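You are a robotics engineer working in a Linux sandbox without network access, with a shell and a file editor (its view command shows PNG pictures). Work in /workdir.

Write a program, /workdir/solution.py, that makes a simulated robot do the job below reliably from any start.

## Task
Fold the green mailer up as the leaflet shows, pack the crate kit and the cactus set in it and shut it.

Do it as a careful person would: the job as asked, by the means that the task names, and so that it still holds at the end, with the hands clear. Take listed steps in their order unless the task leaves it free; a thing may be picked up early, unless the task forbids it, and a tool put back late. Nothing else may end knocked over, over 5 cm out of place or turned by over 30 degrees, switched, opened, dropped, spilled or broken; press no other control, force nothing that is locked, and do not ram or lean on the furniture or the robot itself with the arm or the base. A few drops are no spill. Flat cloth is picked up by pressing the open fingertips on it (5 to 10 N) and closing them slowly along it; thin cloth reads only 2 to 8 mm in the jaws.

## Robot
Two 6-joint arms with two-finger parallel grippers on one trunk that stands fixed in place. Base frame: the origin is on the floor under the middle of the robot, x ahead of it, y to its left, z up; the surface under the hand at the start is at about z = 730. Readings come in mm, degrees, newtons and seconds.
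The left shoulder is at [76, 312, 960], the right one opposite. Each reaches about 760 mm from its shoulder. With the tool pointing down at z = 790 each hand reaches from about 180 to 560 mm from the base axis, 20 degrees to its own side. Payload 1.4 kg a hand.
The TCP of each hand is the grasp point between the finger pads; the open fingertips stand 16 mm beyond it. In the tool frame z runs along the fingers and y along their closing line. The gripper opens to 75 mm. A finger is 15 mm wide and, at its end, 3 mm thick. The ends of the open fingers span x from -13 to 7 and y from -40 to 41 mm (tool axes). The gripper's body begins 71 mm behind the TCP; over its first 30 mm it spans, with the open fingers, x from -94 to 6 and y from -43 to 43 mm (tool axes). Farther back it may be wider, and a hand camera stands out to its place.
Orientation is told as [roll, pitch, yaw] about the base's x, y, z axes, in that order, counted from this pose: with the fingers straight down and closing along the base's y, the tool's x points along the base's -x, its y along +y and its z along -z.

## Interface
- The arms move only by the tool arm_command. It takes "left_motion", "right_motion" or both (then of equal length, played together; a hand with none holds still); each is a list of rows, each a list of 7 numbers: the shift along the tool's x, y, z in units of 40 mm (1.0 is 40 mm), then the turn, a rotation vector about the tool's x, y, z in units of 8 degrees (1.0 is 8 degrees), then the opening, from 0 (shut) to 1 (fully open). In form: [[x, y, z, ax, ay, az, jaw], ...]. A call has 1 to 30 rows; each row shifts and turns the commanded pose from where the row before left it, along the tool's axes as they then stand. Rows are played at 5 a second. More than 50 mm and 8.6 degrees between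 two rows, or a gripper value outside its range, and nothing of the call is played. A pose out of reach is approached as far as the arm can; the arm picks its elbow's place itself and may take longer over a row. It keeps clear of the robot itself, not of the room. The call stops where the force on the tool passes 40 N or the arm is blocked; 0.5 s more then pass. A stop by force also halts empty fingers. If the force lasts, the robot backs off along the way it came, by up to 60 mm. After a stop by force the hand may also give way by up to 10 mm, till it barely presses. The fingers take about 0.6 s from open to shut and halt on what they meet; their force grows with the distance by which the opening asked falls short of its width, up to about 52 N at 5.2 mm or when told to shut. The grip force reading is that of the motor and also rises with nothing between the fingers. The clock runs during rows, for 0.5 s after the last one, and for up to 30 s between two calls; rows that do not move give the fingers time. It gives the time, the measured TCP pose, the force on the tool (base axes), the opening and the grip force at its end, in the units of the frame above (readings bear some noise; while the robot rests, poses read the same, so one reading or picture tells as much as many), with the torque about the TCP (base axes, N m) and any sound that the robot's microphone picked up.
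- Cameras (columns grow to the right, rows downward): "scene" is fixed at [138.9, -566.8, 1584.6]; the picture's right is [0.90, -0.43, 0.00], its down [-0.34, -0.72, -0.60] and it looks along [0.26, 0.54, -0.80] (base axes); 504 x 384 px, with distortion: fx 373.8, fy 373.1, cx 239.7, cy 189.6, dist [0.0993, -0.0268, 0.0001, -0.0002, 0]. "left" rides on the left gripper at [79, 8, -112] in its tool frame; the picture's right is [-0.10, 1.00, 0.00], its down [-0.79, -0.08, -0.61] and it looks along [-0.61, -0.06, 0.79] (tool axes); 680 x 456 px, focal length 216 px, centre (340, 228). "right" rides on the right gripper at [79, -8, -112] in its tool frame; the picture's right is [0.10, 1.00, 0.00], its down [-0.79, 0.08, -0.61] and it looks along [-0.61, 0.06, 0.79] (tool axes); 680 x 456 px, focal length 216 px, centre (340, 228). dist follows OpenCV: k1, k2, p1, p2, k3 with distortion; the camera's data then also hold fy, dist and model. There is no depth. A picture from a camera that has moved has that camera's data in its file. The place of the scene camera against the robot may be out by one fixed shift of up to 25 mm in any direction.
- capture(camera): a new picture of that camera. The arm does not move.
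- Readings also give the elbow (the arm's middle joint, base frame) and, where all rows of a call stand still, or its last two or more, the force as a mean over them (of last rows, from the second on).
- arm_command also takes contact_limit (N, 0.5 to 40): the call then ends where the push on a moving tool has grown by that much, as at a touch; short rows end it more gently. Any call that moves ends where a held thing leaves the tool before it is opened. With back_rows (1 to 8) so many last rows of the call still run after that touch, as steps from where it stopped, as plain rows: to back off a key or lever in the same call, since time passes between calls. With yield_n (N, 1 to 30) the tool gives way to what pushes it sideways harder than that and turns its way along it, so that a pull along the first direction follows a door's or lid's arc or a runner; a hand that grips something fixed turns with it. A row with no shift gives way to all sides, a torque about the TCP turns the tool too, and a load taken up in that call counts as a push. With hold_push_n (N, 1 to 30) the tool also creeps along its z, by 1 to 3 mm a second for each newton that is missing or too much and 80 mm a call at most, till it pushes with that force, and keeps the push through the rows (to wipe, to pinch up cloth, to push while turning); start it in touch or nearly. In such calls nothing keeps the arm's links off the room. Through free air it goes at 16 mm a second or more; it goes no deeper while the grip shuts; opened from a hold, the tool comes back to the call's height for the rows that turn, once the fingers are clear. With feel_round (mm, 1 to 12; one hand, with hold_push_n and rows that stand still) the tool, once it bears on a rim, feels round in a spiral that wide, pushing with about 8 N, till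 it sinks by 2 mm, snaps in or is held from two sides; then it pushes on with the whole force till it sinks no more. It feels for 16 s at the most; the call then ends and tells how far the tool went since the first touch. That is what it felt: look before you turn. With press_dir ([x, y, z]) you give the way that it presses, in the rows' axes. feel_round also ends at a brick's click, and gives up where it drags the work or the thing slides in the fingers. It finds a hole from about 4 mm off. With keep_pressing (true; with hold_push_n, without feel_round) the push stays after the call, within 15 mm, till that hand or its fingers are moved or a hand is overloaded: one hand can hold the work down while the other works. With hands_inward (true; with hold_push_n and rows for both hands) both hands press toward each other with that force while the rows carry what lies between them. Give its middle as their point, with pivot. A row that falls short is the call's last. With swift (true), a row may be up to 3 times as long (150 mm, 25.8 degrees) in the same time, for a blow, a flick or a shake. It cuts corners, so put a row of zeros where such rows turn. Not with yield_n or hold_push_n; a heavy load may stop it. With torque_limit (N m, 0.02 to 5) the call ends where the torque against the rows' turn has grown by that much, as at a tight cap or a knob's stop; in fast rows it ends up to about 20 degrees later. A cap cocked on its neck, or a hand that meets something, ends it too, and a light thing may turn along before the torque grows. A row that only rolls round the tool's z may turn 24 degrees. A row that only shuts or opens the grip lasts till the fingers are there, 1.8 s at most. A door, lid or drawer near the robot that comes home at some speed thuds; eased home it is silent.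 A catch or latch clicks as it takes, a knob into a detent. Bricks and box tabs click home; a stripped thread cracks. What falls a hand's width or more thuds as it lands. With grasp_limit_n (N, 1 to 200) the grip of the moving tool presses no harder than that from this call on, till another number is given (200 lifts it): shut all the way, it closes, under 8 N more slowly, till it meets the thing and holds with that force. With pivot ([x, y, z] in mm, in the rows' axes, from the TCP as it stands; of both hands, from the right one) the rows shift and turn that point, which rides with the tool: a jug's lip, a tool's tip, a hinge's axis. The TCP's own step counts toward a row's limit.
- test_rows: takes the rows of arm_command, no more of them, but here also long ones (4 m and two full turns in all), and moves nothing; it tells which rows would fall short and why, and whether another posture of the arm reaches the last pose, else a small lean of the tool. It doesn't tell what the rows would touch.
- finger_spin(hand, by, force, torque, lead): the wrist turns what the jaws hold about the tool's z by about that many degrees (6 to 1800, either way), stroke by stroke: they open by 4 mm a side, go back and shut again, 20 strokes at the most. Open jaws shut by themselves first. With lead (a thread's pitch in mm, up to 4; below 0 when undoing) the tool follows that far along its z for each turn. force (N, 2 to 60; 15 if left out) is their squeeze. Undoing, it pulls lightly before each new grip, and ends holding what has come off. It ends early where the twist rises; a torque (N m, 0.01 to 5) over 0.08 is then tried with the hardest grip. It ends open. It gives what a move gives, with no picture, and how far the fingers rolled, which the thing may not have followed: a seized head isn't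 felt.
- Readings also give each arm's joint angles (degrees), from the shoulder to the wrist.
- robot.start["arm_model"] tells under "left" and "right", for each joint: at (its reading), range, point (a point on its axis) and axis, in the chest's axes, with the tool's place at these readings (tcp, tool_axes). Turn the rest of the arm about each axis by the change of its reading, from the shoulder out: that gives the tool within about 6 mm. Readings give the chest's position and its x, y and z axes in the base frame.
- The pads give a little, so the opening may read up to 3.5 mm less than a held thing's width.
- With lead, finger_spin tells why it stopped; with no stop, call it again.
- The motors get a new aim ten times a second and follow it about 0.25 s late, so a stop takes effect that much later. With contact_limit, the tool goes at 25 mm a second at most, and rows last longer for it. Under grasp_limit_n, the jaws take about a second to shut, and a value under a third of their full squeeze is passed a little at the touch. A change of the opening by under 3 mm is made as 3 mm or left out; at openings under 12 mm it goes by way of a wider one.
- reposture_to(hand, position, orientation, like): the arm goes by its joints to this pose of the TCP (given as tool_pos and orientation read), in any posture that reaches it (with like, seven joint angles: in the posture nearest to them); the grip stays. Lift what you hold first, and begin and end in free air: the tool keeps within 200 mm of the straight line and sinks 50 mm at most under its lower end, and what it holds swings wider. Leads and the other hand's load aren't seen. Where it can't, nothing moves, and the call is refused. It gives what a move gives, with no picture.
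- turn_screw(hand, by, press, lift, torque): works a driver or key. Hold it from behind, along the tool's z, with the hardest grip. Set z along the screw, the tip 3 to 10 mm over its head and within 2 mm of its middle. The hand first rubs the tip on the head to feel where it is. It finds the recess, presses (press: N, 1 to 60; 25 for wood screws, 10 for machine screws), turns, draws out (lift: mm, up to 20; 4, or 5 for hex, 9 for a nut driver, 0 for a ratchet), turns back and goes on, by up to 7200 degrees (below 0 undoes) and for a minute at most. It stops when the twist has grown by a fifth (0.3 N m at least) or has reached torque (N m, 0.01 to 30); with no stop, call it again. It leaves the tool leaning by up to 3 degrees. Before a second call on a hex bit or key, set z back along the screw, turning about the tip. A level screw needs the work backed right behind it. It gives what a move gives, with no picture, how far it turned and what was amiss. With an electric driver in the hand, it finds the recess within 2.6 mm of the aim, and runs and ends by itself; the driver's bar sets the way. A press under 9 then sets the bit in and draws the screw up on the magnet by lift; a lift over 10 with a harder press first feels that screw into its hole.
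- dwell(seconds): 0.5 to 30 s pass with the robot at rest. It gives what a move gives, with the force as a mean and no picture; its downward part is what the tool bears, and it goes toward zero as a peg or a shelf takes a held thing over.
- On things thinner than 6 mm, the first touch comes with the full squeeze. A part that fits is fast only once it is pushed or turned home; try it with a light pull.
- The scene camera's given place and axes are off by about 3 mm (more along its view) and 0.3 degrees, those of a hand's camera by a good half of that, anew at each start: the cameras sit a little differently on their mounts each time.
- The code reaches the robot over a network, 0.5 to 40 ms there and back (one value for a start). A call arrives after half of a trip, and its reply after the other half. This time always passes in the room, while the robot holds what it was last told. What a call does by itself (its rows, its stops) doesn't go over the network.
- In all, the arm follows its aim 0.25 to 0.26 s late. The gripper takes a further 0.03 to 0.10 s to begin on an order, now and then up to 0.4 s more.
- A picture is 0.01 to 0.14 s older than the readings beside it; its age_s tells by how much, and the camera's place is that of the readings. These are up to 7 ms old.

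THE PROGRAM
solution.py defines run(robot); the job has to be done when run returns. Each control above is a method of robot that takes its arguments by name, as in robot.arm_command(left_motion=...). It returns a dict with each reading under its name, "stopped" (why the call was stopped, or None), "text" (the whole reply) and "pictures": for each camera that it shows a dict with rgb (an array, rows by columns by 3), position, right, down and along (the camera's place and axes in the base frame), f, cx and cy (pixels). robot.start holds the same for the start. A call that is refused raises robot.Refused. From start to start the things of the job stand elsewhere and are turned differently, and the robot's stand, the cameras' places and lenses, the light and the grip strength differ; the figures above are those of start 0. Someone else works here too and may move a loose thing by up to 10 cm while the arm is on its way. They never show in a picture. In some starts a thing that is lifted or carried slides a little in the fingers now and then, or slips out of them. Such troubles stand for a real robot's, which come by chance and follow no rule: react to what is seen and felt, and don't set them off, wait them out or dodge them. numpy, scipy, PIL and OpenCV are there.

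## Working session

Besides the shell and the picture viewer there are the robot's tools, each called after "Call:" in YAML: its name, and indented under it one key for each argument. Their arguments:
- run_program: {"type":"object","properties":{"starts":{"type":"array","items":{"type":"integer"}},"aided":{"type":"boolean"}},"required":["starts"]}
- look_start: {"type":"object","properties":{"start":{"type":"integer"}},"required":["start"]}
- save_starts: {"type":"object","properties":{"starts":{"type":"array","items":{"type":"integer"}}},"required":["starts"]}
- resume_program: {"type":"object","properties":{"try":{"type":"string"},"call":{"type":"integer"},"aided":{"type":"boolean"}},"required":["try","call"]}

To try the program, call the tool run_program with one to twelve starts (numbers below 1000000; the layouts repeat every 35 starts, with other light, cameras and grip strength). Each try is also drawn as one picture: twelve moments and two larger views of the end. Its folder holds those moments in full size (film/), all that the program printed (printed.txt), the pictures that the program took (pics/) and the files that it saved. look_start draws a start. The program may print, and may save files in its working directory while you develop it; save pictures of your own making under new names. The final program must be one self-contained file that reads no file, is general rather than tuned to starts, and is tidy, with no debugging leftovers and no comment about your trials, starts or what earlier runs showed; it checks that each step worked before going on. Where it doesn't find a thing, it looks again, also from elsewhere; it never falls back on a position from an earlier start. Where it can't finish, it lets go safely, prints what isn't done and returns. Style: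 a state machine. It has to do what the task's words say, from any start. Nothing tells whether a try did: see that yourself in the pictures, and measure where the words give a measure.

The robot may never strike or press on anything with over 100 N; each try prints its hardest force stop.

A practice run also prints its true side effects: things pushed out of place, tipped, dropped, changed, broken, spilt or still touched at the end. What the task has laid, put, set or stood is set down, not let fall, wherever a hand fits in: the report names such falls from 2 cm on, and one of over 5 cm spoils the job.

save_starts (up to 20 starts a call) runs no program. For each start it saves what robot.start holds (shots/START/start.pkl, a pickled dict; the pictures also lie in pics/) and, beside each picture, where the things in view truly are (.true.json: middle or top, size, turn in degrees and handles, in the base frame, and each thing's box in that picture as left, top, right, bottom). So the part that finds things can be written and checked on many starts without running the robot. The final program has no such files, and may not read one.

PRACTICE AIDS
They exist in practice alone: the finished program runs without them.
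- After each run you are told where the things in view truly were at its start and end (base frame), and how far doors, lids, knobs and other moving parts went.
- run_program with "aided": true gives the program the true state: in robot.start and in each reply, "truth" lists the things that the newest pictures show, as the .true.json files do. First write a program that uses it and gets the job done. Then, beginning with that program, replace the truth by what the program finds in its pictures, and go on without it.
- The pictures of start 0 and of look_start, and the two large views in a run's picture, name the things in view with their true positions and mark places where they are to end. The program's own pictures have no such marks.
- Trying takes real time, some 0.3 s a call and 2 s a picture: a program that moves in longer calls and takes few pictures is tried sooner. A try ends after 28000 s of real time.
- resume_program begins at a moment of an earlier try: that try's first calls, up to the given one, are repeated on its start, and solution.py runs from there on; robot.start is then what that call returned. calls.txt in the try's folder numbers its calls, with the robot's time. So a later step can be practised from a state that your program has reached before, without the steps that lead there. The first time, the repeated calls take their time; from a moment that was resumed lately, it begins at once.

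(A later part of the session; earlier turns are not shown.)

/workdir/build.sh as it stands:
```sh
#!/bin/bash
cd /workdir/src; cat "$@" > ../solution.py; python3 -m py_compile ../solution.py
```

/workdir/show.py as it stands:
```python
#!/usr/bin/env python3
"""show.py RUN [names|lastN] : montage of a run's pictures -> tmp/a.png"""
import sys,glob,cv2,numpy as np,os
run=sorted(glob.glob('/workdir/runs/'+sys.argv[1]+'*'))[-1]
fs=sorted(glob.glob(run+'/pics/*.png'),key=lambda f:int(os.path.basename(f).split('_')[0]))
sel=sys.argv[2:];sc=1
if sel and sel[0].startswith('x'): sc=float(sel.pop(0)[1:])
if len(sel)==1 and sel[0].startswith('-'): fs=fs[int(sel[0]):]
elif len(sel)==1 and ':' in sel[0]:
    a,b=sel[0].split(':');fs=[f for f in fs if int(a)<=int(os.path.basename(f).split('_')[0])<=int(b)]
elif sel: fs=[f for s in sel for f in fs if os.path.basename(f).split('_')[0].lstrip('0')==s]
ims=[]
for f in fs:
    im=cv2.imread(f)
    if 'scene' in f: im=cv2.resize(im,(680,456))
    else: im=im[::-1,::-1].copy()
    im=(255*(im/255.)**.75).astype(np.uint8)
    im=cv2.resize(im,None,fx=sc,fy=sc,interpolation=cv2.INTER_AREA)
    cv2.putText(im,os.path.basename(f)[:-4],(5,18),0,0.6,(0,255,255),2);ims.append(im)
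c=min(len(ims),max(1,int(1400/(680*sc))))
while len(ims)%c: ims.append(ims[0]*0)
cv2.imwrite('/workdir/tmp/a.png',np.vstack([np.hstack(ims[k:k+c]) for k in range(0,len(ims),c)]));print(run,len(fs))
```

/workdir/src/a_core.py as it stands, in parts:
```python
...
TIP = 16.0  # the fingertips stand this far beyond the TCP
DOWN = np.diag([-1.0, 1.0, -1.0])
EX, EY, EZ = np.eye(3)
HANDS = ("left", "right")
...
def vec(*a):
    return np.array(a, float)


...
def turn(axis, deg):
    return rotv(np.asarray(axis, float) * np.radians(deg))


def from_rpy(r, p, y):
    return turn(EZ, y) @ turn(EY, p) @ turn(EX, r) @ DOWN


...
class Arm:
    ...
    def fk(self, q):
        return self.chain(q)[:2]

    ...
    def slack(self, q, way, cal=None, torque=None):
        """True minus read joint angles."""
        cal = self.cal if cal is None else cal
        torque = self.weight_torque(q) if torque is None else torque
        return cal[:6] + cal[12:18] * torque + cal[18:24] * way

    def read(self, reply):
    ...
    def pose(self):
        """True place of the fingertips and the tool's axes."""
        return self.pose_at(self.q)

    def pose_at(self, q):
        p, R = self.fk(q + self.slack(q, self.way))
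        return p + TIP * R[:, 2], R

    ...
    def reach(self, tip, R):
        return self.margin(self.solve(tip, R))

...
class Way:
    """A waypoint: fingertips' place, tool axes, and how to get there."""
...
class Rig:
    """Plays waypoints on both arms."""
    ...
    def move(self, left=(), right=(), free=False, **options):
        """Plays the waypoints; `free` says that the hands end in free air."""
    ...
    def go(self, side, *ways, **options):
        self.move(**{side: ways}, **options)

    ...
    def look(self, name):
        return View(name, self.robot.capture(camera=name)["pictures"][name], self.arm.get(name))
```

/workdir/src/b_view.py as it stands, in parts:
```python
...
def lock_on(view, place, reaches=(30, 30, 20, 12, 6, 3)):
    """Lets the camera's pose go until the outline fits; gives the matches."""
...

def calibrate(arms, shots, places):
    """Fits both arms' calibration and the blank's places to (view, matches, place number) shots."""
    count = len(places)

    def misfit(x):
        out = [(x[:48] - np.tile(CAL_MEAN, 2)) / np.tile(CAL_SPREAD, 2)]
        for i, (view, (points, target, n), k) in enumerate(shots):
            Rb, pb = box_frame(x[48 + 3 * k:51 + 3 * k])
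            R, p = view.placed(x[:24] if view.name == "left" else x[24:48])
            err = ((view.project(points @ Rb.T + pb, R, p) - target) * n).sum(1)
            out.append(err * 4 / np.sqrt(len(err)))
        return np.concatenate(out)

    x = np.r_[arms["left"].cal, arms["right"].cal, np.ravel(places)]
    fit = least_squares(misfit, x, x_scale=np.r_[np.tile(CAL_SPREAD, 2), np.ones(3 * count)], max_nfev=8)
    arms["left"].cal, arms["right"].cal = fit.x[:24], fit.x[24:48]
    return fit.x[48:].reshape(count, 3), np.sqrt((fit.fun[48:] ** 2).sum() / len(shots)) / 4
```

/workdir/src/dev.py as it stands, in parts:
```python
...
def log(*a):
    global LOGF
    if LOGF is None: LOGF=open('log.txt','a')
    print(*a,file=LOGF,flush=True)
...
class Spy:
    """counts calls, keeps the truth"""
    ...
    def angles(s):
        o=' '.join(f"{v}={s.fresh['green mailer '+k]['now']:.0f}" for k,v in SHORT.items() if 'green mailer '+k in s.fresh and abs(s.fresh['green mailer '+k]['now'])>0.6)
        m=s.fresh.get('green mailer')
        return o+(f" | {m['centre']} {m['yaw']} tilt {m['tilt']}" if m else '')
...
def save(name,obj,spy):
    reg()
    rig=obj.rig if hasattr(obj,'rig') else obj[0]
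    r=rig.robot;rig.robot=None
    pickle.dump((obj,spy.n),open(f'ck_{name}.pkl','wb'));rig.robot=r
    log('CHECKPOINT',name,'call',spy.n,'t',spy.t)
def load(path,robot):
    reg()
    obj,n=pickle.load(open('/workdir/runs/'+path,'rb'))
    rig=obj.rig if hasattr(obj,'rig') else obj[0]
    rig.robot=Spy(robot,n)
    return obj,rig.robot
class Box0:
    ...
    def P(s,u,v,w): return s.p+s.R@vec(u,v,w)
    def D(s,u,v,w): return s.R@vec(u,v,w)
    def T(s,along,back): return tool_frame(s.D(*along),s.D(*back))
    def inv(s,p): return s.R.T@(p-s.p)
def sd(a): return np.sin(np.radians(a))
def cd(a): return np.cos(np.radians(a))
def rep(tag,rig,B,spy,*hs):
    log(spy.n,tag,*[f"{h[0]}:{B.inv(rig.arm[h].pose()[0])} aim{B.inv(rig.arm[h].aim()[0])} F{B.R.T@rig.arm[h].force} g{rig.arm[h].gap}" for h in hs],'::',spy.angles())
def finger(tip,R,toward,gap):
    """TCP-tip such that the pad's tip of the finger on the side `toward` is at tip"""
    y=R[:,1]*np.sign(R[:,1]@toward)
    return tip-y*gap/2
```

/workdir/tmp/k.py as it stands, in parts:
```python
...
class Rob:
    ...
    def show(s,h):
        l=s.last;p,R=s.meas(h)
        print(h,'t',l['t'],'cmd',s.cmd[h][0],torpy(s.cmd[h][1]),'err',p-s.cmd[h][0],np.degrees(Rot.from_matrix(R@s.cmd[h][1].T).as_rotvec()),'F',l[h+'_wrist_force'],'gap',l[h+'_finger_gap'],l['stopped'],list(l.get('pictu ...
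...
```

View /workdir/tmp/a.png

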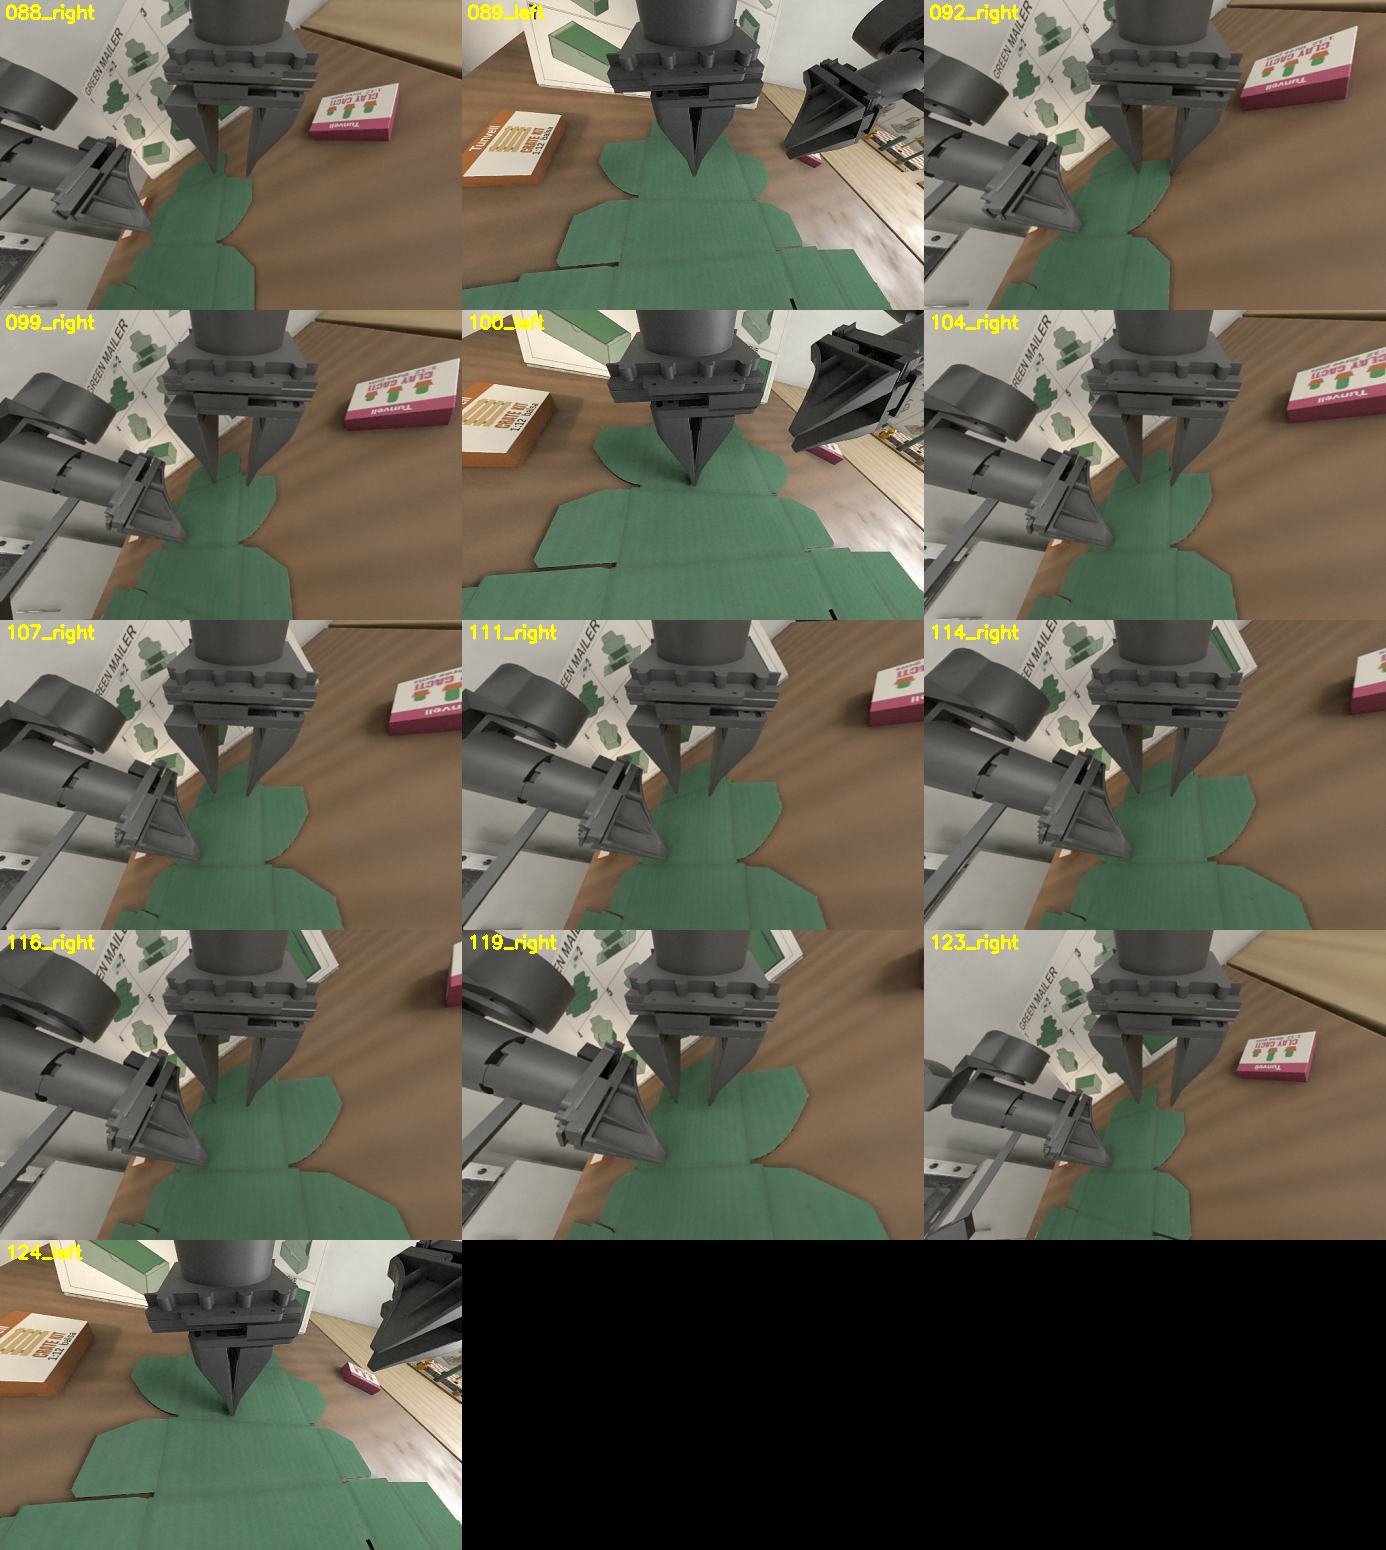

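```bash
cd /workdir; cat > src/e2.py <<'E'
def run(robot):
    (rig,place),spy=load('006_start19/ck_cal.pkl',robot);B=Box0(place)
    L,Rr=rig.arm['left'],rig.arm['right']
    RL=B.T((0.5,0,-1),(0,-1,0))
    out=B.D(1,0,0);gap=30
    rig.move(left=[Way(B.P(-20,120,40),RL,joints=True)],right=[Way(B.P(130,163,40),B.T((-.4,0,-1),(0,-1,0)),jaw=gap/75,joints=True)],free=True)
    rig.look('scene')
    rig.move(left=[Way(B.P(-20,120,3),speed=10),Way(push=(0,0,-14),rows=2)])
    for a,F in((15,6),(15,10),(45,6),(60,6)):
        log('--- a',a,'F',F)
        RR=B.T((-sd(a),0,-cd(a)),(0,-1,0))
        f=lambda u,v,w:finger(B.P(u,v,w),RR,out,gap)
        rig.go('right',Way(f(135,163,30),RR,push=(0,0,0)),Way(f(135,163,-2),speed=8),Way(push=(0,0,-2),rows=2))
        z=lambda:B.inv(Rr.pose()[0]-f(0,0,0)+B.P(0,0,0))
        z0=z()[2];log('down',z(),B.R.T@Rr.force)
        rig.go('right',Way(f(121,163,z0),speed=4),Way(push=B.D(-F,0,-2),rows=3));log('edge',z(),B.R.T@Rr.force,spy.angles())
        rig.look('right')
        for w in (0,1,2,4,6,9,12,16,20,25):
            rig.go('right',Way(f(121,163,z0+w),push=B.D(-F,0,0),speed=1));log(w,z(),B.R.T@Rr.force,spy.angles()[:20])
            if z()[0]<95: break
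        rig.look('right')
        rig.go('right',Way(f(140,163,z0+30),push=(0,0,0),speed=8));log('rel',spy.angles())
        if spy.fresh['green mailer right lid wing']['now']>5: break
E
./build.sh a_core.py b_view.py dev.py e2.py
```

```text
(no output)
```

Call:
resume_program:
  try: "006_start19"
  call: 71
  aided: true

```text
start 19: the program ran to its end; ended at 145 s after 61 calls; force stops 0; side effects: mailer lid is still touched; picture: runs/008_start19/film.png
truly, at the start (base frame, mm): green mailer middle [299.0, -12.0, 731.0], turned -99.0 degrees; crate kit middle [488.0, 153.0, 738.0], turned -3.0 degrees; green mailer inside top [303.0, -13.0, 733.0], turned -99.0 degrees; cactus set middle [467.0, -278.0, 738.0], turned 51.0 degrees; green mailer right back ear middle [358.0, -124.0, 731.0], turned to 0.0 degrees (shut 90.0, open 0.0); green mailer right inner wall middle [270.0, -186.0, 731.0], turned to -0.0 degrees (shut 90.0, open 0.0); green mailer right wall top middle [275.0, -155.0, 731.0], turned to -0.0 degrees (shut 90.0, open 0.0); green mailer right outer wall middle [281.0, -123.0, 731.0], turned to -0.0 degrees (shut 90.0, open 0.0); green mailer right lid wing middle [435.0, -129.0, 731.0], turned to 0.0 degrees (shut 90.0, open 0.0); green mailer right front ear middle [208.0, -100.0, 731.0], turned to -0.0 degrees (shut 90.0, open 0.0); green mailer back wall middle [376.0, -25.0, 731.0], turned to -0.0 degrees (shut 90.0, open 0.0); green mailer lid middle [451.0, -38.0, 731.0], turned to -0.0 degrees (shut 90.0, open 0.0); green mailer tuck flap middle [522.0, -49.0, 731.0], turned to -0.0 degrees (shut 90.0, open 0.0); green mailer front wall middle [223.0, 0.0, 731.0], turned to 0.0 degrees (shut 90.0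, open 0.0); green mailer left back ear middle [391.0, 75.0, 731.0], turned to 0.0 degrees (shut 90.0, open 0.0); green mailer left lid wing middle [466.0, 54.0, 731.0], turned to 0.0 degrees (shut 90.0, open 0.0)
truly, at the end (base frame, mm): green mailer middle [301.0, -13.0, 732.0], turned -98.0 degrees; crate kit middle [488.0, 153.0, 738.0], turned -3.0 degrees; green mailer inside top [305.0, -14.0, 733.0], turned -98.0 degrees; cactus set middle [468.0, -277.0, 738.0], turned 51.0 degrees; green mailer lid middle [453.0, -34.0, 731.0], turned to 0.1 degrees (shut 90.0, open 0.0); green mailer back wall middle [378.0, -24.0, 731.0], turned to -0.1 degrees (shut 90.0, open 0.0); green mailer right lid wing middle [440.0, -126.0, 735.0], turned to 8.7 degrees (shut 90.0, open 0.0); green mailer left lid wing middle [465.0, 59.0, 732.0], turned to 0.2 degrees (shut 90.0, open 0.0); green mailer left back ear middle [389.0, 77.0, 732.0], turned to 0.2 degrees (shut 90.0, open 0.0); green mailer right back ear middle [363.0, -123.0, 732.0], turned to 0.2 degrees (shut 90.0, open 0.0); green mailer tuck flap middle [524.0, -43.0, 732.0], turned to 0.0 degrees (shut 90.0, open 0.0); green mailer left outer wall middle [316.0, 98.0, 732.0], turned to 0.0 degrees (shut 90.0, open 0.0); green mailer right wall top middle [281.0, -157.0, 732.0], turned to -0.0 degrees (shut 90.0, open 0.0); green mailer left wall top middle [320.0, 130.0, 732.0], turned to -0.0 degrees (shut 90.0, open 0.0); green mailer right inner wall middle [277.0, -188.0, 732.0], turned to -0.0 degrees (shut 90.0, open 0.0); green mailer right outer wall middle [286.0, -125.0, 732.0], turned to -0.0 degrees (shut 90.0, open 0.0)
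truly, parts that move: green mailer right back ear turns from 90 (shut) to 0 (open) degrees: 0 at the start, 0 to 0.2 on the way, 0.2 at the end; green mailer right inner wall turns from 90 (shut) to 0 (open) degrees: -0 at the start, -0 to -0 on the way, -0 at the end; green mailer right wall top turns from 90 (shut) to 0 (open) degrees: -0 at the start, -0 to -0 on the way, -0 at the end; green mailer right outer wall turns from 90 (shut) to 0 (open) degrees: -0 at the start, -0 to -0 on the way, -0 at the end; green mailer right lid wing turns from 90 (shut) to 0 (open) degrees: 0 at the start, 0 to 29 on the way, 8.7 at the end; green mailer right front ear turns from 90 (shut) to 0 (open) degrees: -0 at the start, -0 to -0 on the way, -0 at the end; green mailer back wall turns from 90 (shut) to 0 (open) degrees: -0 at the start, -0.1 to -0 on the way, -0.1 at the end; green mailer lid turns from 90 (shut) to 0 (open) degrees: -0 at the start, -0 to 0.1 on the way, 0.1 at the end
```

```bash
cd /workdir; cat $(ls -d runs/* | tail -1)/log.txt | cut -c1-150
```

```text
--- a 15 F 6
down [135.8 161.5  -4.2] [-0.1  1.5  3.9]
edge [118.  163.8  -3.4] [ 6.8 -5.   4.3]  | [299.0, -12.0, 732.0] -99.0 tilt 0
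0 [117.7 164.2  -2.7] [5.4 0.2 1.3]  | [299.0, -12.0, 73
1 [117.5 164.5  -2.1] [ 3.6  3.  -0.8]  | [299.0, -12.0, 73
2 [117.6 164.5  -2.2] [ 5.6  0.4 -1.7]  | [299.0, -12.0, 73
4 [117.7 164.3  -2. ] [ 6.  -0.3 -1. ]  | [299.0, -12.0, 73
6 [117.7 164.4  -0.1] [ 5.1 -0.8 -1.4] Rw=3 | [299.0, -12.0
9 [117.7 164.2   1.5] [ 4.5 -0.3 -1.7] Rw=5 | [299.0, -12.0
12 [117.4 164.2   5. ] [ 5.4  0.7 -1.1] Rw=9 | [299.0, -12.0
16 [ 95.4 164.   17.3] [ 0.8  0.2 -1.8]  | [299.0, -12.0, 73
20 [ 92.5 168.9  22.2] [ 0.  -0.6 -0.7]  | [299.0, -12.0, 73
rel  | [299.0, -12.0, 732.0] -99.0 tilt 0
--- a 15 F 10
down [137.4 162.6  -4.4] [0.2 0.  4.2]
edge [114.6 165.9  -2.7] [8.8 0.3 2.6]  | [300.0, -12.0, 732.0] -99.0 tilt 0
0 [112.3 168.6  -2.2] [7.2 0.6 0.7]  | [300.0, -13.0, 73
1 [111.9 168.7  -1.7] [ 6.1  2.  -0.7]  | [300.0, -13.0, 73
2 [110.6 167.7  -1.5] [ 6.7 -0.7 -1.1]  | [300.0, -13.0, 73
4 [110.7 167.9  -0.1] [ 6.   0.4 -1.4] Rw=1 | [301.0, -13.0
6 [110.7 168.    0.7] [ 6.5  0.4 -1.3] Rw=3 | [301.0, -13.0
9 [110.5 168.3   3.8] [ 6.   0.6 -0.6] Rw=6 | [301.0, -13.0
12 [110.2 168.4   6.4] [ 6.4 -0.7 -1.3] Rw=10 | [301.0, -13.
16 [109.5 168.8  11.8] [ 6.4 -0.  -1.6] Rw=16 | [301.0, -13.
20 [ 74.3 169.2  31. ] [-0.2 -0.6 -0.7] Rw=2 | [301.0, -13.0
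rel Rw=2 | [301.0, -13.0, 732.0] -98.0 tilt 0
--- a 45 F 6
down [136.  161.2  -3.2] [ 0.3 -1.3  3.5]
edge [115.4 164.1  -2. ] [ 3.9 -1.3  1.4] Rw=1 | [301.0, -13.0, 732.0] -98.0 tilt 0
0 [114.8 163.9  -1.3] [4.2 1.4 1.3] Rw=1 | [301.0, -13.0
1 [114.9 163.9  -0.6] [ 4.5  2.2 -1. ] Rw=2 | [301.0, -13.0
2 [114.8 164.1  -0.2] [ 3.4  3.  -1.2] Rw=2 | [301.0, -13.0
4 [114.9 163.6   0.7] [ 3.6  2.5 -1.2] Rw=4 | [301.0, -13.0
6 [114.9 163.7   2.4] [ 2.1  1.9 -1.6] Rw=6 | [301.0, -13.0
9 [106.2 158.3   9.6] [ 0.7  0.2 -0.9] Rw=4 | [301.0, -13.0
12 [105.7 158.2  13.1] [-0.5  0.8 -1.4] Rw=4 | [301.0, -13.0
16 [105.4 159.1  17.6] [ 0.2  0.2 -0.6] Rw=4 | [301.0, -13.0
20 [105.6 158.6  20.7] [-0.2  0.8 -1.5] Rw=4 | [301.0, -13.0
25 [105.5 158.9  25.9] [-0.4  0.9 -1.1] Rw=4 | [301.0, -13.0
rel Rw=4 | [301.0, -13.0, 732.0] -98.0 tilt 0
--- a 60 F 6
down [134.4 166.   -2.6] [-1.5 -0.8  4.1]
edge [114.5 162.9  -1.8] [ 1.  -0.1  2.8] Rw=4 | [301.0, -13.0, 732.0] -98.0 tilt 0
0 [110.5 159.9  -0.5] [ 1.9  1.9 -1.1] Rw=8 | [301.0, -13.0
1 [110.5 159.9  -0.1] [ 1.3  1.2 -1.7] Rw=8 | [301.0, -13.0
2 [110.4 160.    0.7] [ 0.1  2.1 -2.4] Rw=8 | [301.0, -13.0
4 [110.4 159.7   1.6] [ 0.4  2.6 -2.2] Rw=10 | [301.0, -13.
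6 [110.4 159.7   3.1] [ 0.7  2.4 -2. ] Rw=11 | [301.0, -13.
9 [110.4 159.5   5.5] [ 0.4  3.3 -2.6] Rw=14 | [301.0, -13.
12 [110.3 159.4   8.7] [ 1.1  2.1 -3.1] Rw=17 | [301.0, -13.
16 [110.5 158.9  12.2] [ 0.5  2.1 -1.4] Rw=21 | [301.0, -13.
20 [110.5 158.4  15.6] [ 0.8  1.8 -3.3] Rw=24 | [301.0, -13.
25 [110.9 155.8  20.2] [ 1.   0.2 -3.5] Rw=29 | [301.0, -13.
rel Rw=9 | [301.0, -13.0, 732.0] -98.0 tilt 0
```

```bash
cd /workdir; cat > src/e2.py <<'E'
def run(robot):
    (rig,place),spy=load('006_start19/ck_cal.pkl',robot);B=Box0(place)
    L,Rr=rig.arm['left'],rig.arm['right']
    RL=B.T((0.5,0,-1),(0,-1,0))
    out=B.D(1,0,0);gap=10
    a=45;F=6
    RR=B.T((-sd(a),0,-cd(a)),(0,-1,0))
    f=lambda u,v,w:finger(B.P(u,v,w),RR,out,gap)
    z=lambda:B.inv(Rr.pose()[0]-f(0,0,0)+B.P(0,0,0))
    W=lambda:spy.fresh['green mailer right lid wing']['now']
    rig.move(left=[Way(B.P(-45,120,40),RL,joints=True)],right=[Way(f(135,163,30),RR,jaw=gap/75,joints=True)],free=True)
    rig.look('scene')
    rig.move(left=[Way(B.P(-45,120,3),speed=10),Way(push=(0,0,-14),rows=2)],right=[Way(f(135,163,-2),speed=8),Way(push=(0,0,-2),rows=2)])
    z0=z()[2];log('down',z(),B.R.T@Rr.force)
    rig.go('right',Way(f(121,163,z0),speed=4),Way(push=B.D(-F,0,-2),rows=3));log('edge',z(),B.R.T@Rr.force,W())
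    v=rig.look('right');mt=lock_on(v,place)
    for th in (3,6,9,12,16,20,25,30,35,40):
        rig.go('right',Way(f(72+49*cd(th),163,z0+49*sd(th)),push=B.D(-F*cd(th+10),0,-F*sd(th)),speed=1.5));log(th,z(),B.R.T@Rr.force,W())
    rig.go('right',Way(push=(0,0,0)),Way(f(135,163,30),speed=8),Way(f(135,163,z0+1),speed=8));log('rel',W())
    rig.go('right',Way(f(105,163,z0+2),speed=5),Way(jaw=0));log('under',z(),W())
    gap=0
    for th in (30,45,60,75,90,105,120,135,150,165,178):
        r=34
        ways=[Way(f(72+r*cd(t)+3*sd(t),163,2+r*sd(t)-3*cd(t)),speed=8) for t in range(max(5,min(th-40,90)),th+1,10)]+[Way(f(72+r*cd(th)+3*sd(th),163,2+r*sd(th)-3*cd(th)),speed=8)]
        rig.go('right',*ways);w=W();zz=z();Fo=B.R.T@Rr.force
        rig.go('right',*[Way(f(72+r*cd(t)+3*sd(t),163,2+r*sd(t)-3*cd(t)),speed=12) for t in range(th-10,max(0,th//3),-15)]);w2=W()
        spy.dwell(seconds=3)
        log('fold',th,zz,Fo,w,'->',w2,W())
    spy.dwell(seconds=20);log('20s',W())
    rig.look('right');rig.look('left')
    save('end',(rig,place),spy)
E
./build.sh a_core.py b_view.py dev.py e2.py
```

```text
(no output)
```

Call:
resume_program:
  try: "006_start19"
  call: 71
  aided: true

```text
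start 19: the program ran to its end; ended at 191 s after 53 calls; force stops 0; side effects: mailer lid is still touched; picture: runs/009_start19/film.png
truly, at the start (base frame, mm): green mailer middle [299.0, -12.0, 731.0], turned -99.0 degrees; crate kit middle [488.0, 153.0, 738.0], turned -3.0 degrees; green mailer inside top [303.0, -13.0, 733.0], turned -99.0 degrees; cactus set middle [467.0, -278.0, 738.0], turned 51.0 degrees; green mailer right back ear middle [358.0, -124.0, 731.0], turned to 0.0 degrees (shut 90.0, open 0.0); green mailer right inner wall middle [270.0, -186.0, 731.0], turned to -0.0 degrees (shut 90.0, open 0.0); green mailer right wall top middle [275.0, -155.0, 731.0], turned to -0.0 degrees (shut 90.0, open 0.0); green mailer right outer wall middle [281.0, -123.0, 731.0], turned to -0.0 degrees (shut 90.0, open 0.0); green mailer right lid wing middle [435.0, -129.0, 731.0], turned to 0.0 degrees (shut 90.0, open 0.0); green mailer right front ear middle [208.0, -100.0, 731.0], turned to -0.0 degrees (shut 90.0, open 0.0); green mailer back wall middle [376.0, -25.0, 731.0], turned to -0.0 degrees (shut 90.0, open 0.0); green mailer lid middle [451.0, -38.0, 731.0], turned to -0.0 degrees (shut 90.0, open 0.0); green mailer tuck flap middle [522.0, -49.0, 731.0], turned to -0.0 degrees (shut 90.0, open 0.0); green mailer front wall middle [223.0, 0.0, 731.0], turned to 0.0 degrees (shut 90.0, open 0.0); green mailer left back ear middle [391.0, 75.0, 731.0], turned to 0.0 degrees (shut 90.0, open 0.0); green mailer left lid wing middle [466.0, 54.0, 731.0], turned to 0.0 degrees (shut 90.0, open 0.0)
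truly, at the end (base frame, mm): green mailer middle [300.0, -13.0, 732.0], turned -99.0 degrees; crate kit middle [488.0, 153.0, 738.0], turned -3.0 degrees; green mailer inside top [304.0, -14.0, 733.0], turned -99.0 degrees; cactus set middle [467.0, -278.0, 738.0], turned 51.0 degrees; green mailer right lid wing middle [437.0, -128.0, 732.0], turned to 0.0 degrees (shut 90.0, open 0.0); green mailer left lid wing middle [466.0, 55.0, 732.0], turned to 0.4 degrees (shut 90.0, open 0.0); green mailer left back ear middle [390.0, 75.0, 732.0], turned to 0.3 degrees (shut 90.0, open 0.0); green mailer lid middle [452.0, -37.0, 731.0], turned to 0.1 degrees (shut 90.0, open 0.0); green mailer back wall middle [377.0, -25.0, 731.0], turned to -0.1 degrees (shut 90.0, open 0.0); green mailer right back ear middle [360.0, -124.0, 732.0], turned to 0.0 degrees (shut 90.0, open 0.0); green mailer tuck flap middle [523.0, -48.0, 732.0], turned to 0.0 degrees (shut 90.0, open 0.0); green mailer left outer wall middle [317.0, 98.0, 731.0], turned to 0.0 degrees (shut 90.0, open 0.0); green mailer left wall top middle [322.0, 130.0, 731.0], turned to -0.0 degrees (shut 90.0, open 0.0); green mailer right outer wall middle [283.0, -124.0, 732.0], turned to -0.0 degrees (shut 90.0, open 0.0); green mailer right wall top middle [278.0, -156.0, 732.0], turned to -0.0 degrees (shut 90.0, open 0.0); green mailer left inner wall middle [327.0, 161.0, 731.0], turned to 0.0 degrees (shut 90.0, open 0.0)
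truly, parts that move: green mailer right back ear turns from 90 (shut) to 0 (open) degrees: 0 at the start, 0 to 0 on the way, 0 at the end; green mailer right inner wall turns from 90 (shut) to 0 (open) degrees: -0 at the start, -0 to -0 on the way, -0 at the end; green mailer right wall top turns from 90 (shut) to 0 (open) degrees: -0 at the start, -0 to -0 on the way, -0 at the end; green mailer right outer wall turns from 90 (shut) to 0 (open) degrees: -0 at the start, -0 to -0 on the way, -0 at the end; green mailer right lid wing turns from 90 (shut) to 0 (open) degrees: 0 at the start, 0 to 8.6 on the way, 0 at the end; green mailer right front ear turns from 90 (shut) to 0 (open) degrees: -0 at the start, -0 to -0 on the way, -0 at the end; green mailer back wall turns from 90 (shut) to 0 (open) degrees: -0 at the start, -0.1 to -0 on the way, -0.1 at the end; green mailer lid turns from 90 (shut) to 0 (open) degrees: -0 at the start, -0 to 0.1 on the way, 0.1 at the end
```

```bash
cd /workdir; cat $(ls -d runs/* | tail -1)/log.txt | cut -c1-150
```

```text
down [135.5 162.8  -3.2] [ 0.6 -0.8  3.9]
edge [118.9 163.6  -1.8] [ 5.  -1.1  3.2] 0.0
3 [118.9 161.3  -1.3] [ 4.5  2.5 -1.6] 0.0
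6 [119.  161.2  -0.9] [ 4.2  2.4 -2. ] 0.0
9 [118.3 161.3   2. ] [ 3.2  1.5 -2. ] 2.0
12 [117.8 161.6   4. ] [ 4.3  3.7 -3.3] 4.1
16 [117.9 161.2   4.7] [ 4.3  2.  -1.8] 5.3
20 [118.  161.5   6.5] [ 4.1  3.4 -1.8] 7.2
25 [117.5 161.1   7.3] [ 2.6  0.3 -1.3] 8.6
30 [111.4 156.6  10.9] [-0.1 -0.  -1.2] -0.0
35 [109.8 156.1  14.3] [ 0.6  1.3 -0.5] -0.0
40 [107.1 155.9  17.6] [ 0.3  0.6 -1. ] -0.0
rel 0.0
under [121.2 166.5  -4.6] -0.0
fold 30 [106.9 161.4  10.8] [-0.4  1.9 -1.2] -0.0 -> -0.0 0.0
fold 45 [102.1 162.6  21.8] [ 0.2  1.1 -1.8] 0.0 -> 0.0 0.0
fold 60 [ 93.9 164.5  28.7] [-0.5  0.7 -0.8] 0.0 -> 0.0 0.0
fold 75 [ 85.2 164.9  33.2] [-0.1  0.2 -1.7] 0.0 -> 0.0 0.0
fold 90 [ 78.3 164.2  34. ] [ 1.7 -0.1 -0.8] 0.0 -> 0.0 0.0
fold 105 [ 68.4 164.8  35.6] [ 1.1 -3.1  0.9] 0.0 -> 0.0 0.0
fold 120 [ 59.3 166.1  33.5] [-0.8 -1.4  1.3] 0.0 -> 0.0 0.0
fold 135 [ 52.3 165.6  29.5] [ 0.7 -1.9  1.1] 0.0 -> 0.0 0.0
fold 150 [ 46.7 164.8  22. ] [ 1.4 -1.5  1.7] 0.0 -> 0.0 0.0
fold 165 [ 42.  165.6  14.8] [ 1.1 -1.9  1.3] 0.0 -> 0.0 0.0
fold 178 [ 40.5 166.4   7.2] [ 1.  -1.9  1.5] 0.0 -> 0.0 0.0
20s 0.0
CHECKPOINT end call 124 t 190.9
```

```bash
cd /workdir; python3 - <<'E'
s=open('src/e2.py').read()
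i=s.index("    z0=z()[2]");j=s.index("    rig.go('right',Way(f(105")
s=s[:i]+"""    for a,F,n in((5,7,6),(5,7,12),(0,9,6),(-5,9,6)):
        RR=B.T((-sd(a),0,-cd(a)),(0,-1,0))
        rig.go('right',Way(f(135,163,20),RR,push=(0,0,0),speed=10),Way(f(135,163,-2),speed=8),Way(push=(0,0,-2),rows=2))
        z0=z()[2];log('down',z(),B.R.T@Rr.force)
        rig.go('right',Way(f(121,163,z0),speed=4),Way(push=B.D(-F,0,-3),rows=3));log('edge',z(),B.R.T@Rr.force,W())
        rig.go('right',Way(push=B.D(-F,0,0)),*[Way(f(72+49*cd(th),163,z0+49*sd(th)),push=B.D(-F*cd(th),0,-F*sd(th)*.7)) for th in np.linspace(0,50,n+1)[1:]]);log(a,F,n,z(),B.R.T@Rr.force,W())
        rig.go('right',Way(push=(0,0,0)),Way(f(135,163,55),speed=15));log('rel',W())
        if W()>10: break
    RR=B.T((-sd(45),0,-cd(45)),(0,-1,0))
    rig.go('right',Way(f(140,163,20),RR),Way(f(135,163,z0+2),speed=8))
"""+s[j:]
open('src/e2.py','w').write(s)
E
./build.sh a_core.py b_view.py dev.py e2.py
```

```text
(no output)
```

Call:
resume_program:
  try: "006_start19"
  call: 71
  aided: true

```text
start 19: the program ran to its end; ended at 186 s after 45 calls; force stops 0; side effects: mailer lid is still touched; picture: runs/010_start19/film.png
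truly, at the start (base frame, mm): green mailer middle [299.0, -12.0, 731.0], turned -99.0 degrees; crate kit middle [488.0, 153.0, 738.0], turned -3.0 degrees; green mailer inside top [303.0, -13.0, 733.0], turned -99.0 degrees; cactus set middle [467.0, -278.0, 738.0], turned 51.0 degrees; green mailer right back ear middle [358.0, -124.0, 731.0], turned to 0.0 degrees (shut 90.0, open 0.0); green mailer right inner wall middle [270.0, -186.0, 731.0], turned to -0.0 degrees (shut 90.0, open 0.0); green mailer right wall top middle [275.0, -155.0, 731.0], turned to -0.0 degrees (shut 90.0, open 0.0); green mailer right outer wall middle [281.0, -123.0, 731.0], turned to -0.0 degrees (shut 90.0, open 0.0); green mailer right lid wing middle [435.0, -129.0, 731.0], turned to 0.0 degrees (shut 90.0, open 0.0); green mailer right front ear middle [208.0, -100.0, 731.0], turned to -0.0 degrees (shut 90.0, open 0.0); green mailer back wall middle [376.0, -25.0, 731.0], turned to -0.0 degrees (shut 90.0, open 0.0); green mailer lid middle [451.0, -38.0, 731.0], turned to -0.0 degrees (shut 90.0, open 0.0); green mailer tuck flap middle [522.0, -49.0, 731.0], turned to -0.0 degrees (shut 90.0, open 0.0); green mailer front wall middle [223.0, 0.0, 731.0], turned to 0.0 degrees (shut 90.0, open 0.0); green mailer left back ear middle [391.0, 75.0, 731.0], turned to 0.0 degrees (shut 90.0, open 0.0); green mailer left lid wing middle [466.0, 54.0, 731.0], turned to 0.0 degrees (shut 90.0, open 0.0)
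truly, at the end (base frame, mm): green mailer middle [300.0, -13.0, 732.0], turned -99.0 degrees; crate kit middle [488.0, 153.0, 738.0], turned -3.0 degrees; green mailer inside top [304.0, -14.0, 733.0], turned -99.0 degrees; cactus set middle [467.0, -278.0, 738.0], turned 51.0 degrees; green mailer right lid wing middle [440.0, -110.0, 752.0], turned to 81.0 degrees (shut 90.0, open 0.0); green mailer left lid wing middle [466.0, 56.0, 732.0], turned to 0.4 degrees (shut 90.0, open 0.0); green mailer left back ear middle [390.0, 75.0, 732.0], turned to 0.3 degrees (shut 90.0, open 0.0); green mailer lid middle [452.0, -36.0, 731.0], turned to 0.1 degrees (shut 90.0, open 0.0); green mailer back wall middle [377.0, -25.0, 731.0], turned to -0.1 degrees (shut 90.0, open 0.0); green mailer right back ear middle [360.0, -124.0, 732.0], turned to 0.1 degrees (shut 90.0, open 0.0); green mailer tuck flap middle [523.0, -47.0, 732.0], turned to 0.0 degrees (shut 90.0, open 0.0); green mailer left outer wall middle [317.0, 98.0, 731.0], turned to 0.0 degrees (shut 90.0, open 0.0); green mailer left wall top middle [322.0, 130.0, 732.0], turned to -0.0 degrees (shut 90.0, open 0.0); green mailer right outer wall middle [283.0, -124.0, 732.0], turned to -0.0 degrees (shut 90.0, open 0.0); green mailer right wall top middle [278.0, -156.0, 732.0], turned to -0.0 degrees (shut 90.0, open 0.0); green mailer left inner wall middle [326.0, 161.0, 732.0], turned to 0.0 degrees (shut 90.0, open 0.0)
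truly, parts that move: green mailer right back ear turns from 90 (shut) to 0 (open) degrees: 0 at the start, 0 to 0.1 on the way, 0.1 at the end; green mailer right inner wall turns from 90 (shut) to 0 (open) degrees: -0 at the start, -0 to -0 on the way, -0 at the end; green mailer right wall top turns from 90 (shut) to 0 (open) degrees: -0 at the start, -0 to -0 on the way, -0 at the end; green mailer right outer wall turns from 90 (shut) to 0 (open) degrees: -0 at the start, -0 to -0 on the way, -0 at the end; green mailer right lid wing turns from 90 (shut) to 0 (open) degrees: 0 at the start, -0.1 to 158.6 on the way, 81 at the end; green mailer right front ear turns from 90 (shut) to 0 (open) degrees: -0 at the start, -0 to -0 on the way, -0 at the end; green mailer back wall turns from 90 (shut) to 0 (open) degrees: -0 at the start, -0.1 to -0 on the way, -0.1 at the end; green mailer lid turns from 90 (shut) to 0 (open) degrees: -0 at the start, -0 to 0.1 on the way, 0.1 at the end
```

```bash
cd /workdir; cat $(ls -d runs/* | tail -1)/log.txt | cut -c1-150
```

```text
down [136.3 162.7  -4.6] [-0.1  1.3  4.1]
edge [129.9 162.5  -4.4] [ 9.8 -1.6  3.7] -0.1
5 7 6 [118.6 164.3  26.3] [ 7.9 -0.2  0.5] 38.7
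rel 13.9
under [111.7 162.2  -4.5] 20.8
fold 30 [106.5 161.7  10.3] [ 1.5  1.3 -1.8] 31.2 -> 30.6 30.4
fold 45 [104.4 162.1  17.1] [-0.1  0.6 -2.9] 38.3 -> 27.6 27.4
fold 60 [ 99.8 162.2  23.2] [ 2.1  0.6 -2. ] 46.9 -> 38.6 38.4
fold 75 [ 93.1 162.6  28.2] [ 2.1 -1.  -1.4] 56.9 -> 40.4 40.2
fold 90 [ 84.9 163.5  29.3] [ 1.1 -0.6 -1.5] 68.6 -> 41.5 41.3
fold 105 [ 74.3 163.4  31.1] [ 2.9 -0.6  0.6] 86.4 -> 53.0 52.7
fold 120 [ 65.  164.9  31.4] [ 3.6 -1.4  1.2] 101.0 -> 54.3 53.5
fold 135 [ 55.9 165.7  27.6] [ 2.9 -2.6  1.3] 116.9 -> 58.0 58.0
fold 150 [ 49.  165.8  24. ] [ 1.4 -1.2  2. ] 129.8 -> 66.3 66.0
fold 165 [ 42.5 165.3  18.1] [ 1.6 -1.7  3. ] 145.2 -> 74.1 74.0
fold 178 [ 39.  165.8  11.5] [ 1.6 -1.8  2.3] 158.6 -> 81.1 81.0
20s 81.0
CHECKPOINT end call 116 t 186.5
```

```bash
cd /workdir
python3 - <<'E'
s=open('src/b_view.py').read()
s=s.replace("def calibrate(arms, shots, places):","def calibrate(arms, shots, places, touches=()):")
s=s.replace("""        return np.concatenate(out)

    x = np.r_[arms""","""        for side, q, way, height in touches:
            tcp, tool = arms[side].fk(q + arms[side].slack(q, way, x[:24] if side == "left" else x[24:48]))
            out.append([(tcp[2] + TIP * tool[2, 2] - height) / 0.4])
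        return np.concatenate(out)

    x = np.r_[arms""")
open('src/b_view.py','w').write(s)
E
cat > src/e1.py <<'E'
def run(robot):
    spy=Spy(robot);rig=Rig(spy)
    m=spy.truth['green mailer'];place=vec(m['centre'][0],m['centre'][1],m['yaw'])
    c=vec(place[0],place[1],0);B=Box0(place)
    rig.move(**{h:[Way(vec(270,rig.arm[h].sign*380,900),DOWN,jaw=0,joints=True)] for h in HANDS},free=True)
    shots=[];touches=[]
    V=[(0,110,110,0,-20,-60),(-20,40,60,15,-20,-20),(0,-30,70,-20,-25,20),(20,20,110,0,-5,60),(70,60,60,25,-25,50),(-50,130,50,-25,0,0),(40,120,130,20,-35,-40)]
    for h in HANDS:
        a=rig.arm[h]
        for dx,dy,z,roll,pitch,spin in V:
            p=c+vec(dx,a.sign*dy,730+z);d=p-a.points[0]
            for extra in range(0,50,5):
                R=turn(EZ,np.degrees(np.arctan2(d[1],d[0])))@turn(EY,pitch-extra)@turn(EX,roll*a.sign)@turn(EZ,spin*a.sign)@DOWN
                if a.reach(p,R)>8: break
            rig.go(h,Way(p,R,joints=True),free=True)
            v=rig.look(h);mt=lock_on(v,place)
            if mt: shots.append((v,mt,0))
        for u,v_,yaw in((40,0,60),(110,0,0)):
            R=from_rpy(0,0,-a.sign*yaw)
            rig.go(h,Way(B.P(-a.sign*u,v_,30),R,joints=True),Way(B.P(-a.sign*u,v_,-10),speed=8))
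            log(h,'touch',a.pose()[0],a.force)
            touches.append((h,a.q.copy(),a.way.copy(),733-0.25*a.force[2]))
            rig.go(h,Way(B.P(-a.sign*u,v_,30)))
        rig.go(h,Way(vec(270,a.sign*380,900),DOWN,joints=True),free=True)
    for tt in ((),touches):
        pl,rms=calibrate(rig.arm,shots,[place],tt);log(pl,rms,'\n',rig.arm['left'].cal[:12],rig.arm['right'].cal[:12])
        log([rig.arm[h].pose_at(q)[0][2]-z for h,q,w,z in touches])
    place=pl[0];B=Box0(place)
    save('cal',(rig,place),spy)
    L,Rr=rig.arm['left'],rig.arm['right']
    A=lambda n:spy.fresh['green mailer '+n]['now']
    RL=B.T((0.5,-.1,-1),(-1,0,0));RR=B.T((-.3,0.12,-1),(1,0,0))
    rig.move(left=[Way(B.P(-10,80,40),RL,joints=True)],right=[Way(B.P(35,-120,30),RR,joints=True)],free=True)
    rig.look('scene');rig.look('left');rig.look('right')
    rig.move(left=[Way(B.P(-10,80,3),speed=10),Way(push=(0,0,-16),rows=2)],right=[Way(B.P(35,-120,0),speed=8),Way(push=(0,0,-2),rows=2)])
    rep('down',rig,B,spy,'left','right')
    F=7
    rig.go('right',Way(B.P(35,-109,1),speed=4),Way(push=B.D(0,F,-3),rows=3));rep('edge',rig,B,spy,'right')
    rig.go('right',Way(push=B.D(0,F,0)),*[Way(B.P(35,-48.6-60*cd(th),1+60*sd(th)),push=B.D(0,F*cd(th),-F*sd(th)*.7)) for th in np.linspace(0,50,7)[1:]]);rep('lift',rig,B,spy,'right')
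    rig.go('right',Way(push=(0,0,0)),Way(B.P(35,-125,55),speed=15),Way(B.P(35,-122,3),speed=15));rep('rel',rig,B,spy)
    save('lift',(rig,place),spy)
    if A('front wall')<8: return
    arc=lambda t,r=42:B.P(35,-48.6-r*cd(t)-4*sd(t),2+r*sd(t)-4*cd(t))
    rig.go('right',Way(B.P(35,-108,4),speed=8),*[Way(B.P(35,-48.6-58*cd(t)-5,58*sd(t)-12),speed=8) for t in(25,35,45,55,65,75)],Way(arc(90),speed=8),Way(arc(105),speed=8));rep('105',rig,B,spy,'right')
    back=lambda:(rig.go('right',Way(arc(90,50),push=(0,0,0),speed=15),Way(B.P(35,-115,30),speed=15)),rep('  rel',rig,B,spy))
    back()
    rig.go('right',Way(arc(90),speed=10),Way(arc(105),speed=8));rep('105',rig,B,spy,'right');spy.dwell(seconds=25);rep('25s',rig,B,spy)
    back()
    rig.go('right',*[Way(arc(t),speed=10) for t in range(90,181,15)]);rep('180',rig,B,spy,'right');rig.look('right');rig.look('left')
    rig.go('right',*[Way(arc(t),speed=15) for t in (160,130,100)]);back()
    for F,hold in((8,0),(8,25),(20,0)):
        rig.go('right',*[Way(arc(t),speed=10) for t in range(90,181,15)],Way(push=(0,0,-F),rows=3));rep(f'press {F}',rig,B,spy,'right')
        if hold: spy.dwell(seconds=hold)
        rig.go('right',Way(push=(0,0,0)),*[Way(arc(t),speed=15) for t in (160,130,100)]);back()
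    save('front',(rig,place),spy)
    rig.go('right',Way(B.P(35,-100,80)),Way(B.P(35,-30,80)),Way(B.P(35,-30,40)))
    for t in (70,50,30,10):
        rig.go('right',*[Way(B.P(35,-48.6-42*cd(x)+6*sd(x),2+42*sd(x)+4*cd(x)),speed=10) for x in range(90,t-1,-10)]);rep(f'rev {t}',rig,B,spy)
        rig.go('right',Way(B.P(35,-60,45),speed=12),Way(B.P(35,-30,40),speed=12));rep('  rel',rig,B,spy)
E
./build.sh a_core.py b_view.py dev.py e1.py
```

```text
(no output)
```

Call:
run_program:
  starts: [0]
  aided: true

```text
start 0: the program ran to its end; ended at 71 s after 47 calls; force stops 0; side effects: mailer back is still touched; picture: runs/011_start0/film.png
truly, at the start (base frame, mm): green mailer middle [398.0, 28.0, 731.0], turned -102.0 degrees; crate kit middle [585.0, 206.0, 738.0], turned -118.0 degrees; green mailer inside top [402.0, 27.0, 733.0], turned -102.0 degrees; cactus set middle [526.0, -179.0, 738.0], turned -158.0 degrees; stair tread middle [271.0, -570.0, 772.0], turned -180.0 degrees; stair tread middle [368.0, -570.0, 772.0], turned -180.0 degrees; newel post middle [470.0, -542.0, 769.0], turned 180.0 degrees; glazed roof panel middle [118.0, -560.0, 738.0], turned 180.0 degrees; stair tread middle [271.0, -662.0, 772.0], turned -180.0 degrees; stair tread middle [368.0, -662.0, 772.0], turned -180.0 degrees; pole sleeve middle [520.0, -542.0, 763.0], turned 180.0 degrees; green mailer left inner wall middle [434.0, 200.0, 731.0], turned to -0.0 degrees (shut 90.0, open 0.0); tiled stair base middle [520.0, -675.0, 839.0], turned 180.0 degrees; green mailer right inner wall middle [363.0, -145.0, 731.0], turned to -0.0 degrees (shut 90.0, open 0.0); green mailer left wall top middle [428.0, 169.0, 731.0], turned to -0.0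 degrees (shut 90.0, open 0.0); green mailer right wall top middle [369.0, -114.0, 731.0], turned to -0.0 degrees (shut 90.0, open 0.0)
truly, at the end (base frame, mm): green mailer middle [401.0, 24.0, 732.0], turned -100.0 degrees; crate kit middle [585.0, 206.0, 738.0], turned -118.0 degrees; green mailer inside top [405.0, 23.0, 733.0], turned -100.0 degrees; cactus set middle [526.0, -179.0, 738.0], turned -158.0 degrees; green mailer back wall middle [478.0, 11.0, 731.0], turned to 0.2 degrees (shut 90.0, open 0.0); green mailer front wall middle [325.0, 36.0, 732.0], turned to 0.4 degrees (shut 90.0, open 0.0); green mailer lid middle [553.0, -2.0, 732.0], turned to 0.6 degrees (shut 90.0, open 0.0); green mailer left back ear middle [493.0, 111.0, 732.0], turned to 0.2 degrees (shut 90.0, open 0.0); green mailer right front ear middle [310.0, -63.0, 732.0], turned to 0.0 degrees (shut 90.0, open 0.0); green mailer left lid wing middle [568.0, 90.0, 732.0], turned to 0.1 degrees (shut 90.0, open 0.0); green mailer right back ear middle [459.0, -89.0, 732.0], turned to 0.1 degrees (shut 90.0, open 0.0); green mailer left outer wall middle [420.0, 135.0, 732.0], turned to 0.4 degrees (shut 90.0, open 0.0); green mailer right lid wing middle [537.0, -93.0, 732.0], turned to 0.0 degrees (shut 90.0, open 0.0); green mailer left front ear middle [343.0, 136.0, 732.0], turned to 0.0 degrees (shut 90.0, open 0.0); green mailer tuck flap middle [624.0, -14.0, 733.0], turned to -0.0 degrees (shut 90.0, open 0.0); green mailer right outer wall middle [383.0, -87.0, 732.0], turned to 0.4 degrees (shut 90.0, open 0.0)
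truly, parts that move: green mailer left inner wall turns from 90 (shut) to 0 (open) degrees: -0 at the start, -0 to -0 on the way, -0 at the end; green mailer right inner wall turns from 90 (shut) to 0 (open) degrees: -0 at the start, -0 to -0 on the way, -0 at the end; green mailer left wall top turns from 90 (shut) to 0 (open) degrees: -0 at the start, -0 to 0.2 on the way, 0.2 at the end; green mailer right wall top turns from 90 (shut) to 0 (open) degrees: -0 at the start, -0 to 0.1 on the way, 0.1 at the end; green mailer left front ear turns from 90 (shut) to 0 (open) degrees: -0 at the start, -0 to -0 on the way, 0 at the end; green mailer left outer wall turns from 90 (shut) to 0 (open) degrees: -0 at the start, -0 to 1.1 on the way, 0.4 at the end; green mailer left back ear turns from 90 (shut) to 0 (open) degrees: 0 at the start, 0 to 0.2 on the way, 0.2 at the end; green mailer front wall turns from 90 (shut) to 0 (open) degrees: 0 at the start, -0.1 to 4.4 on the way, 0.4 at the end
```

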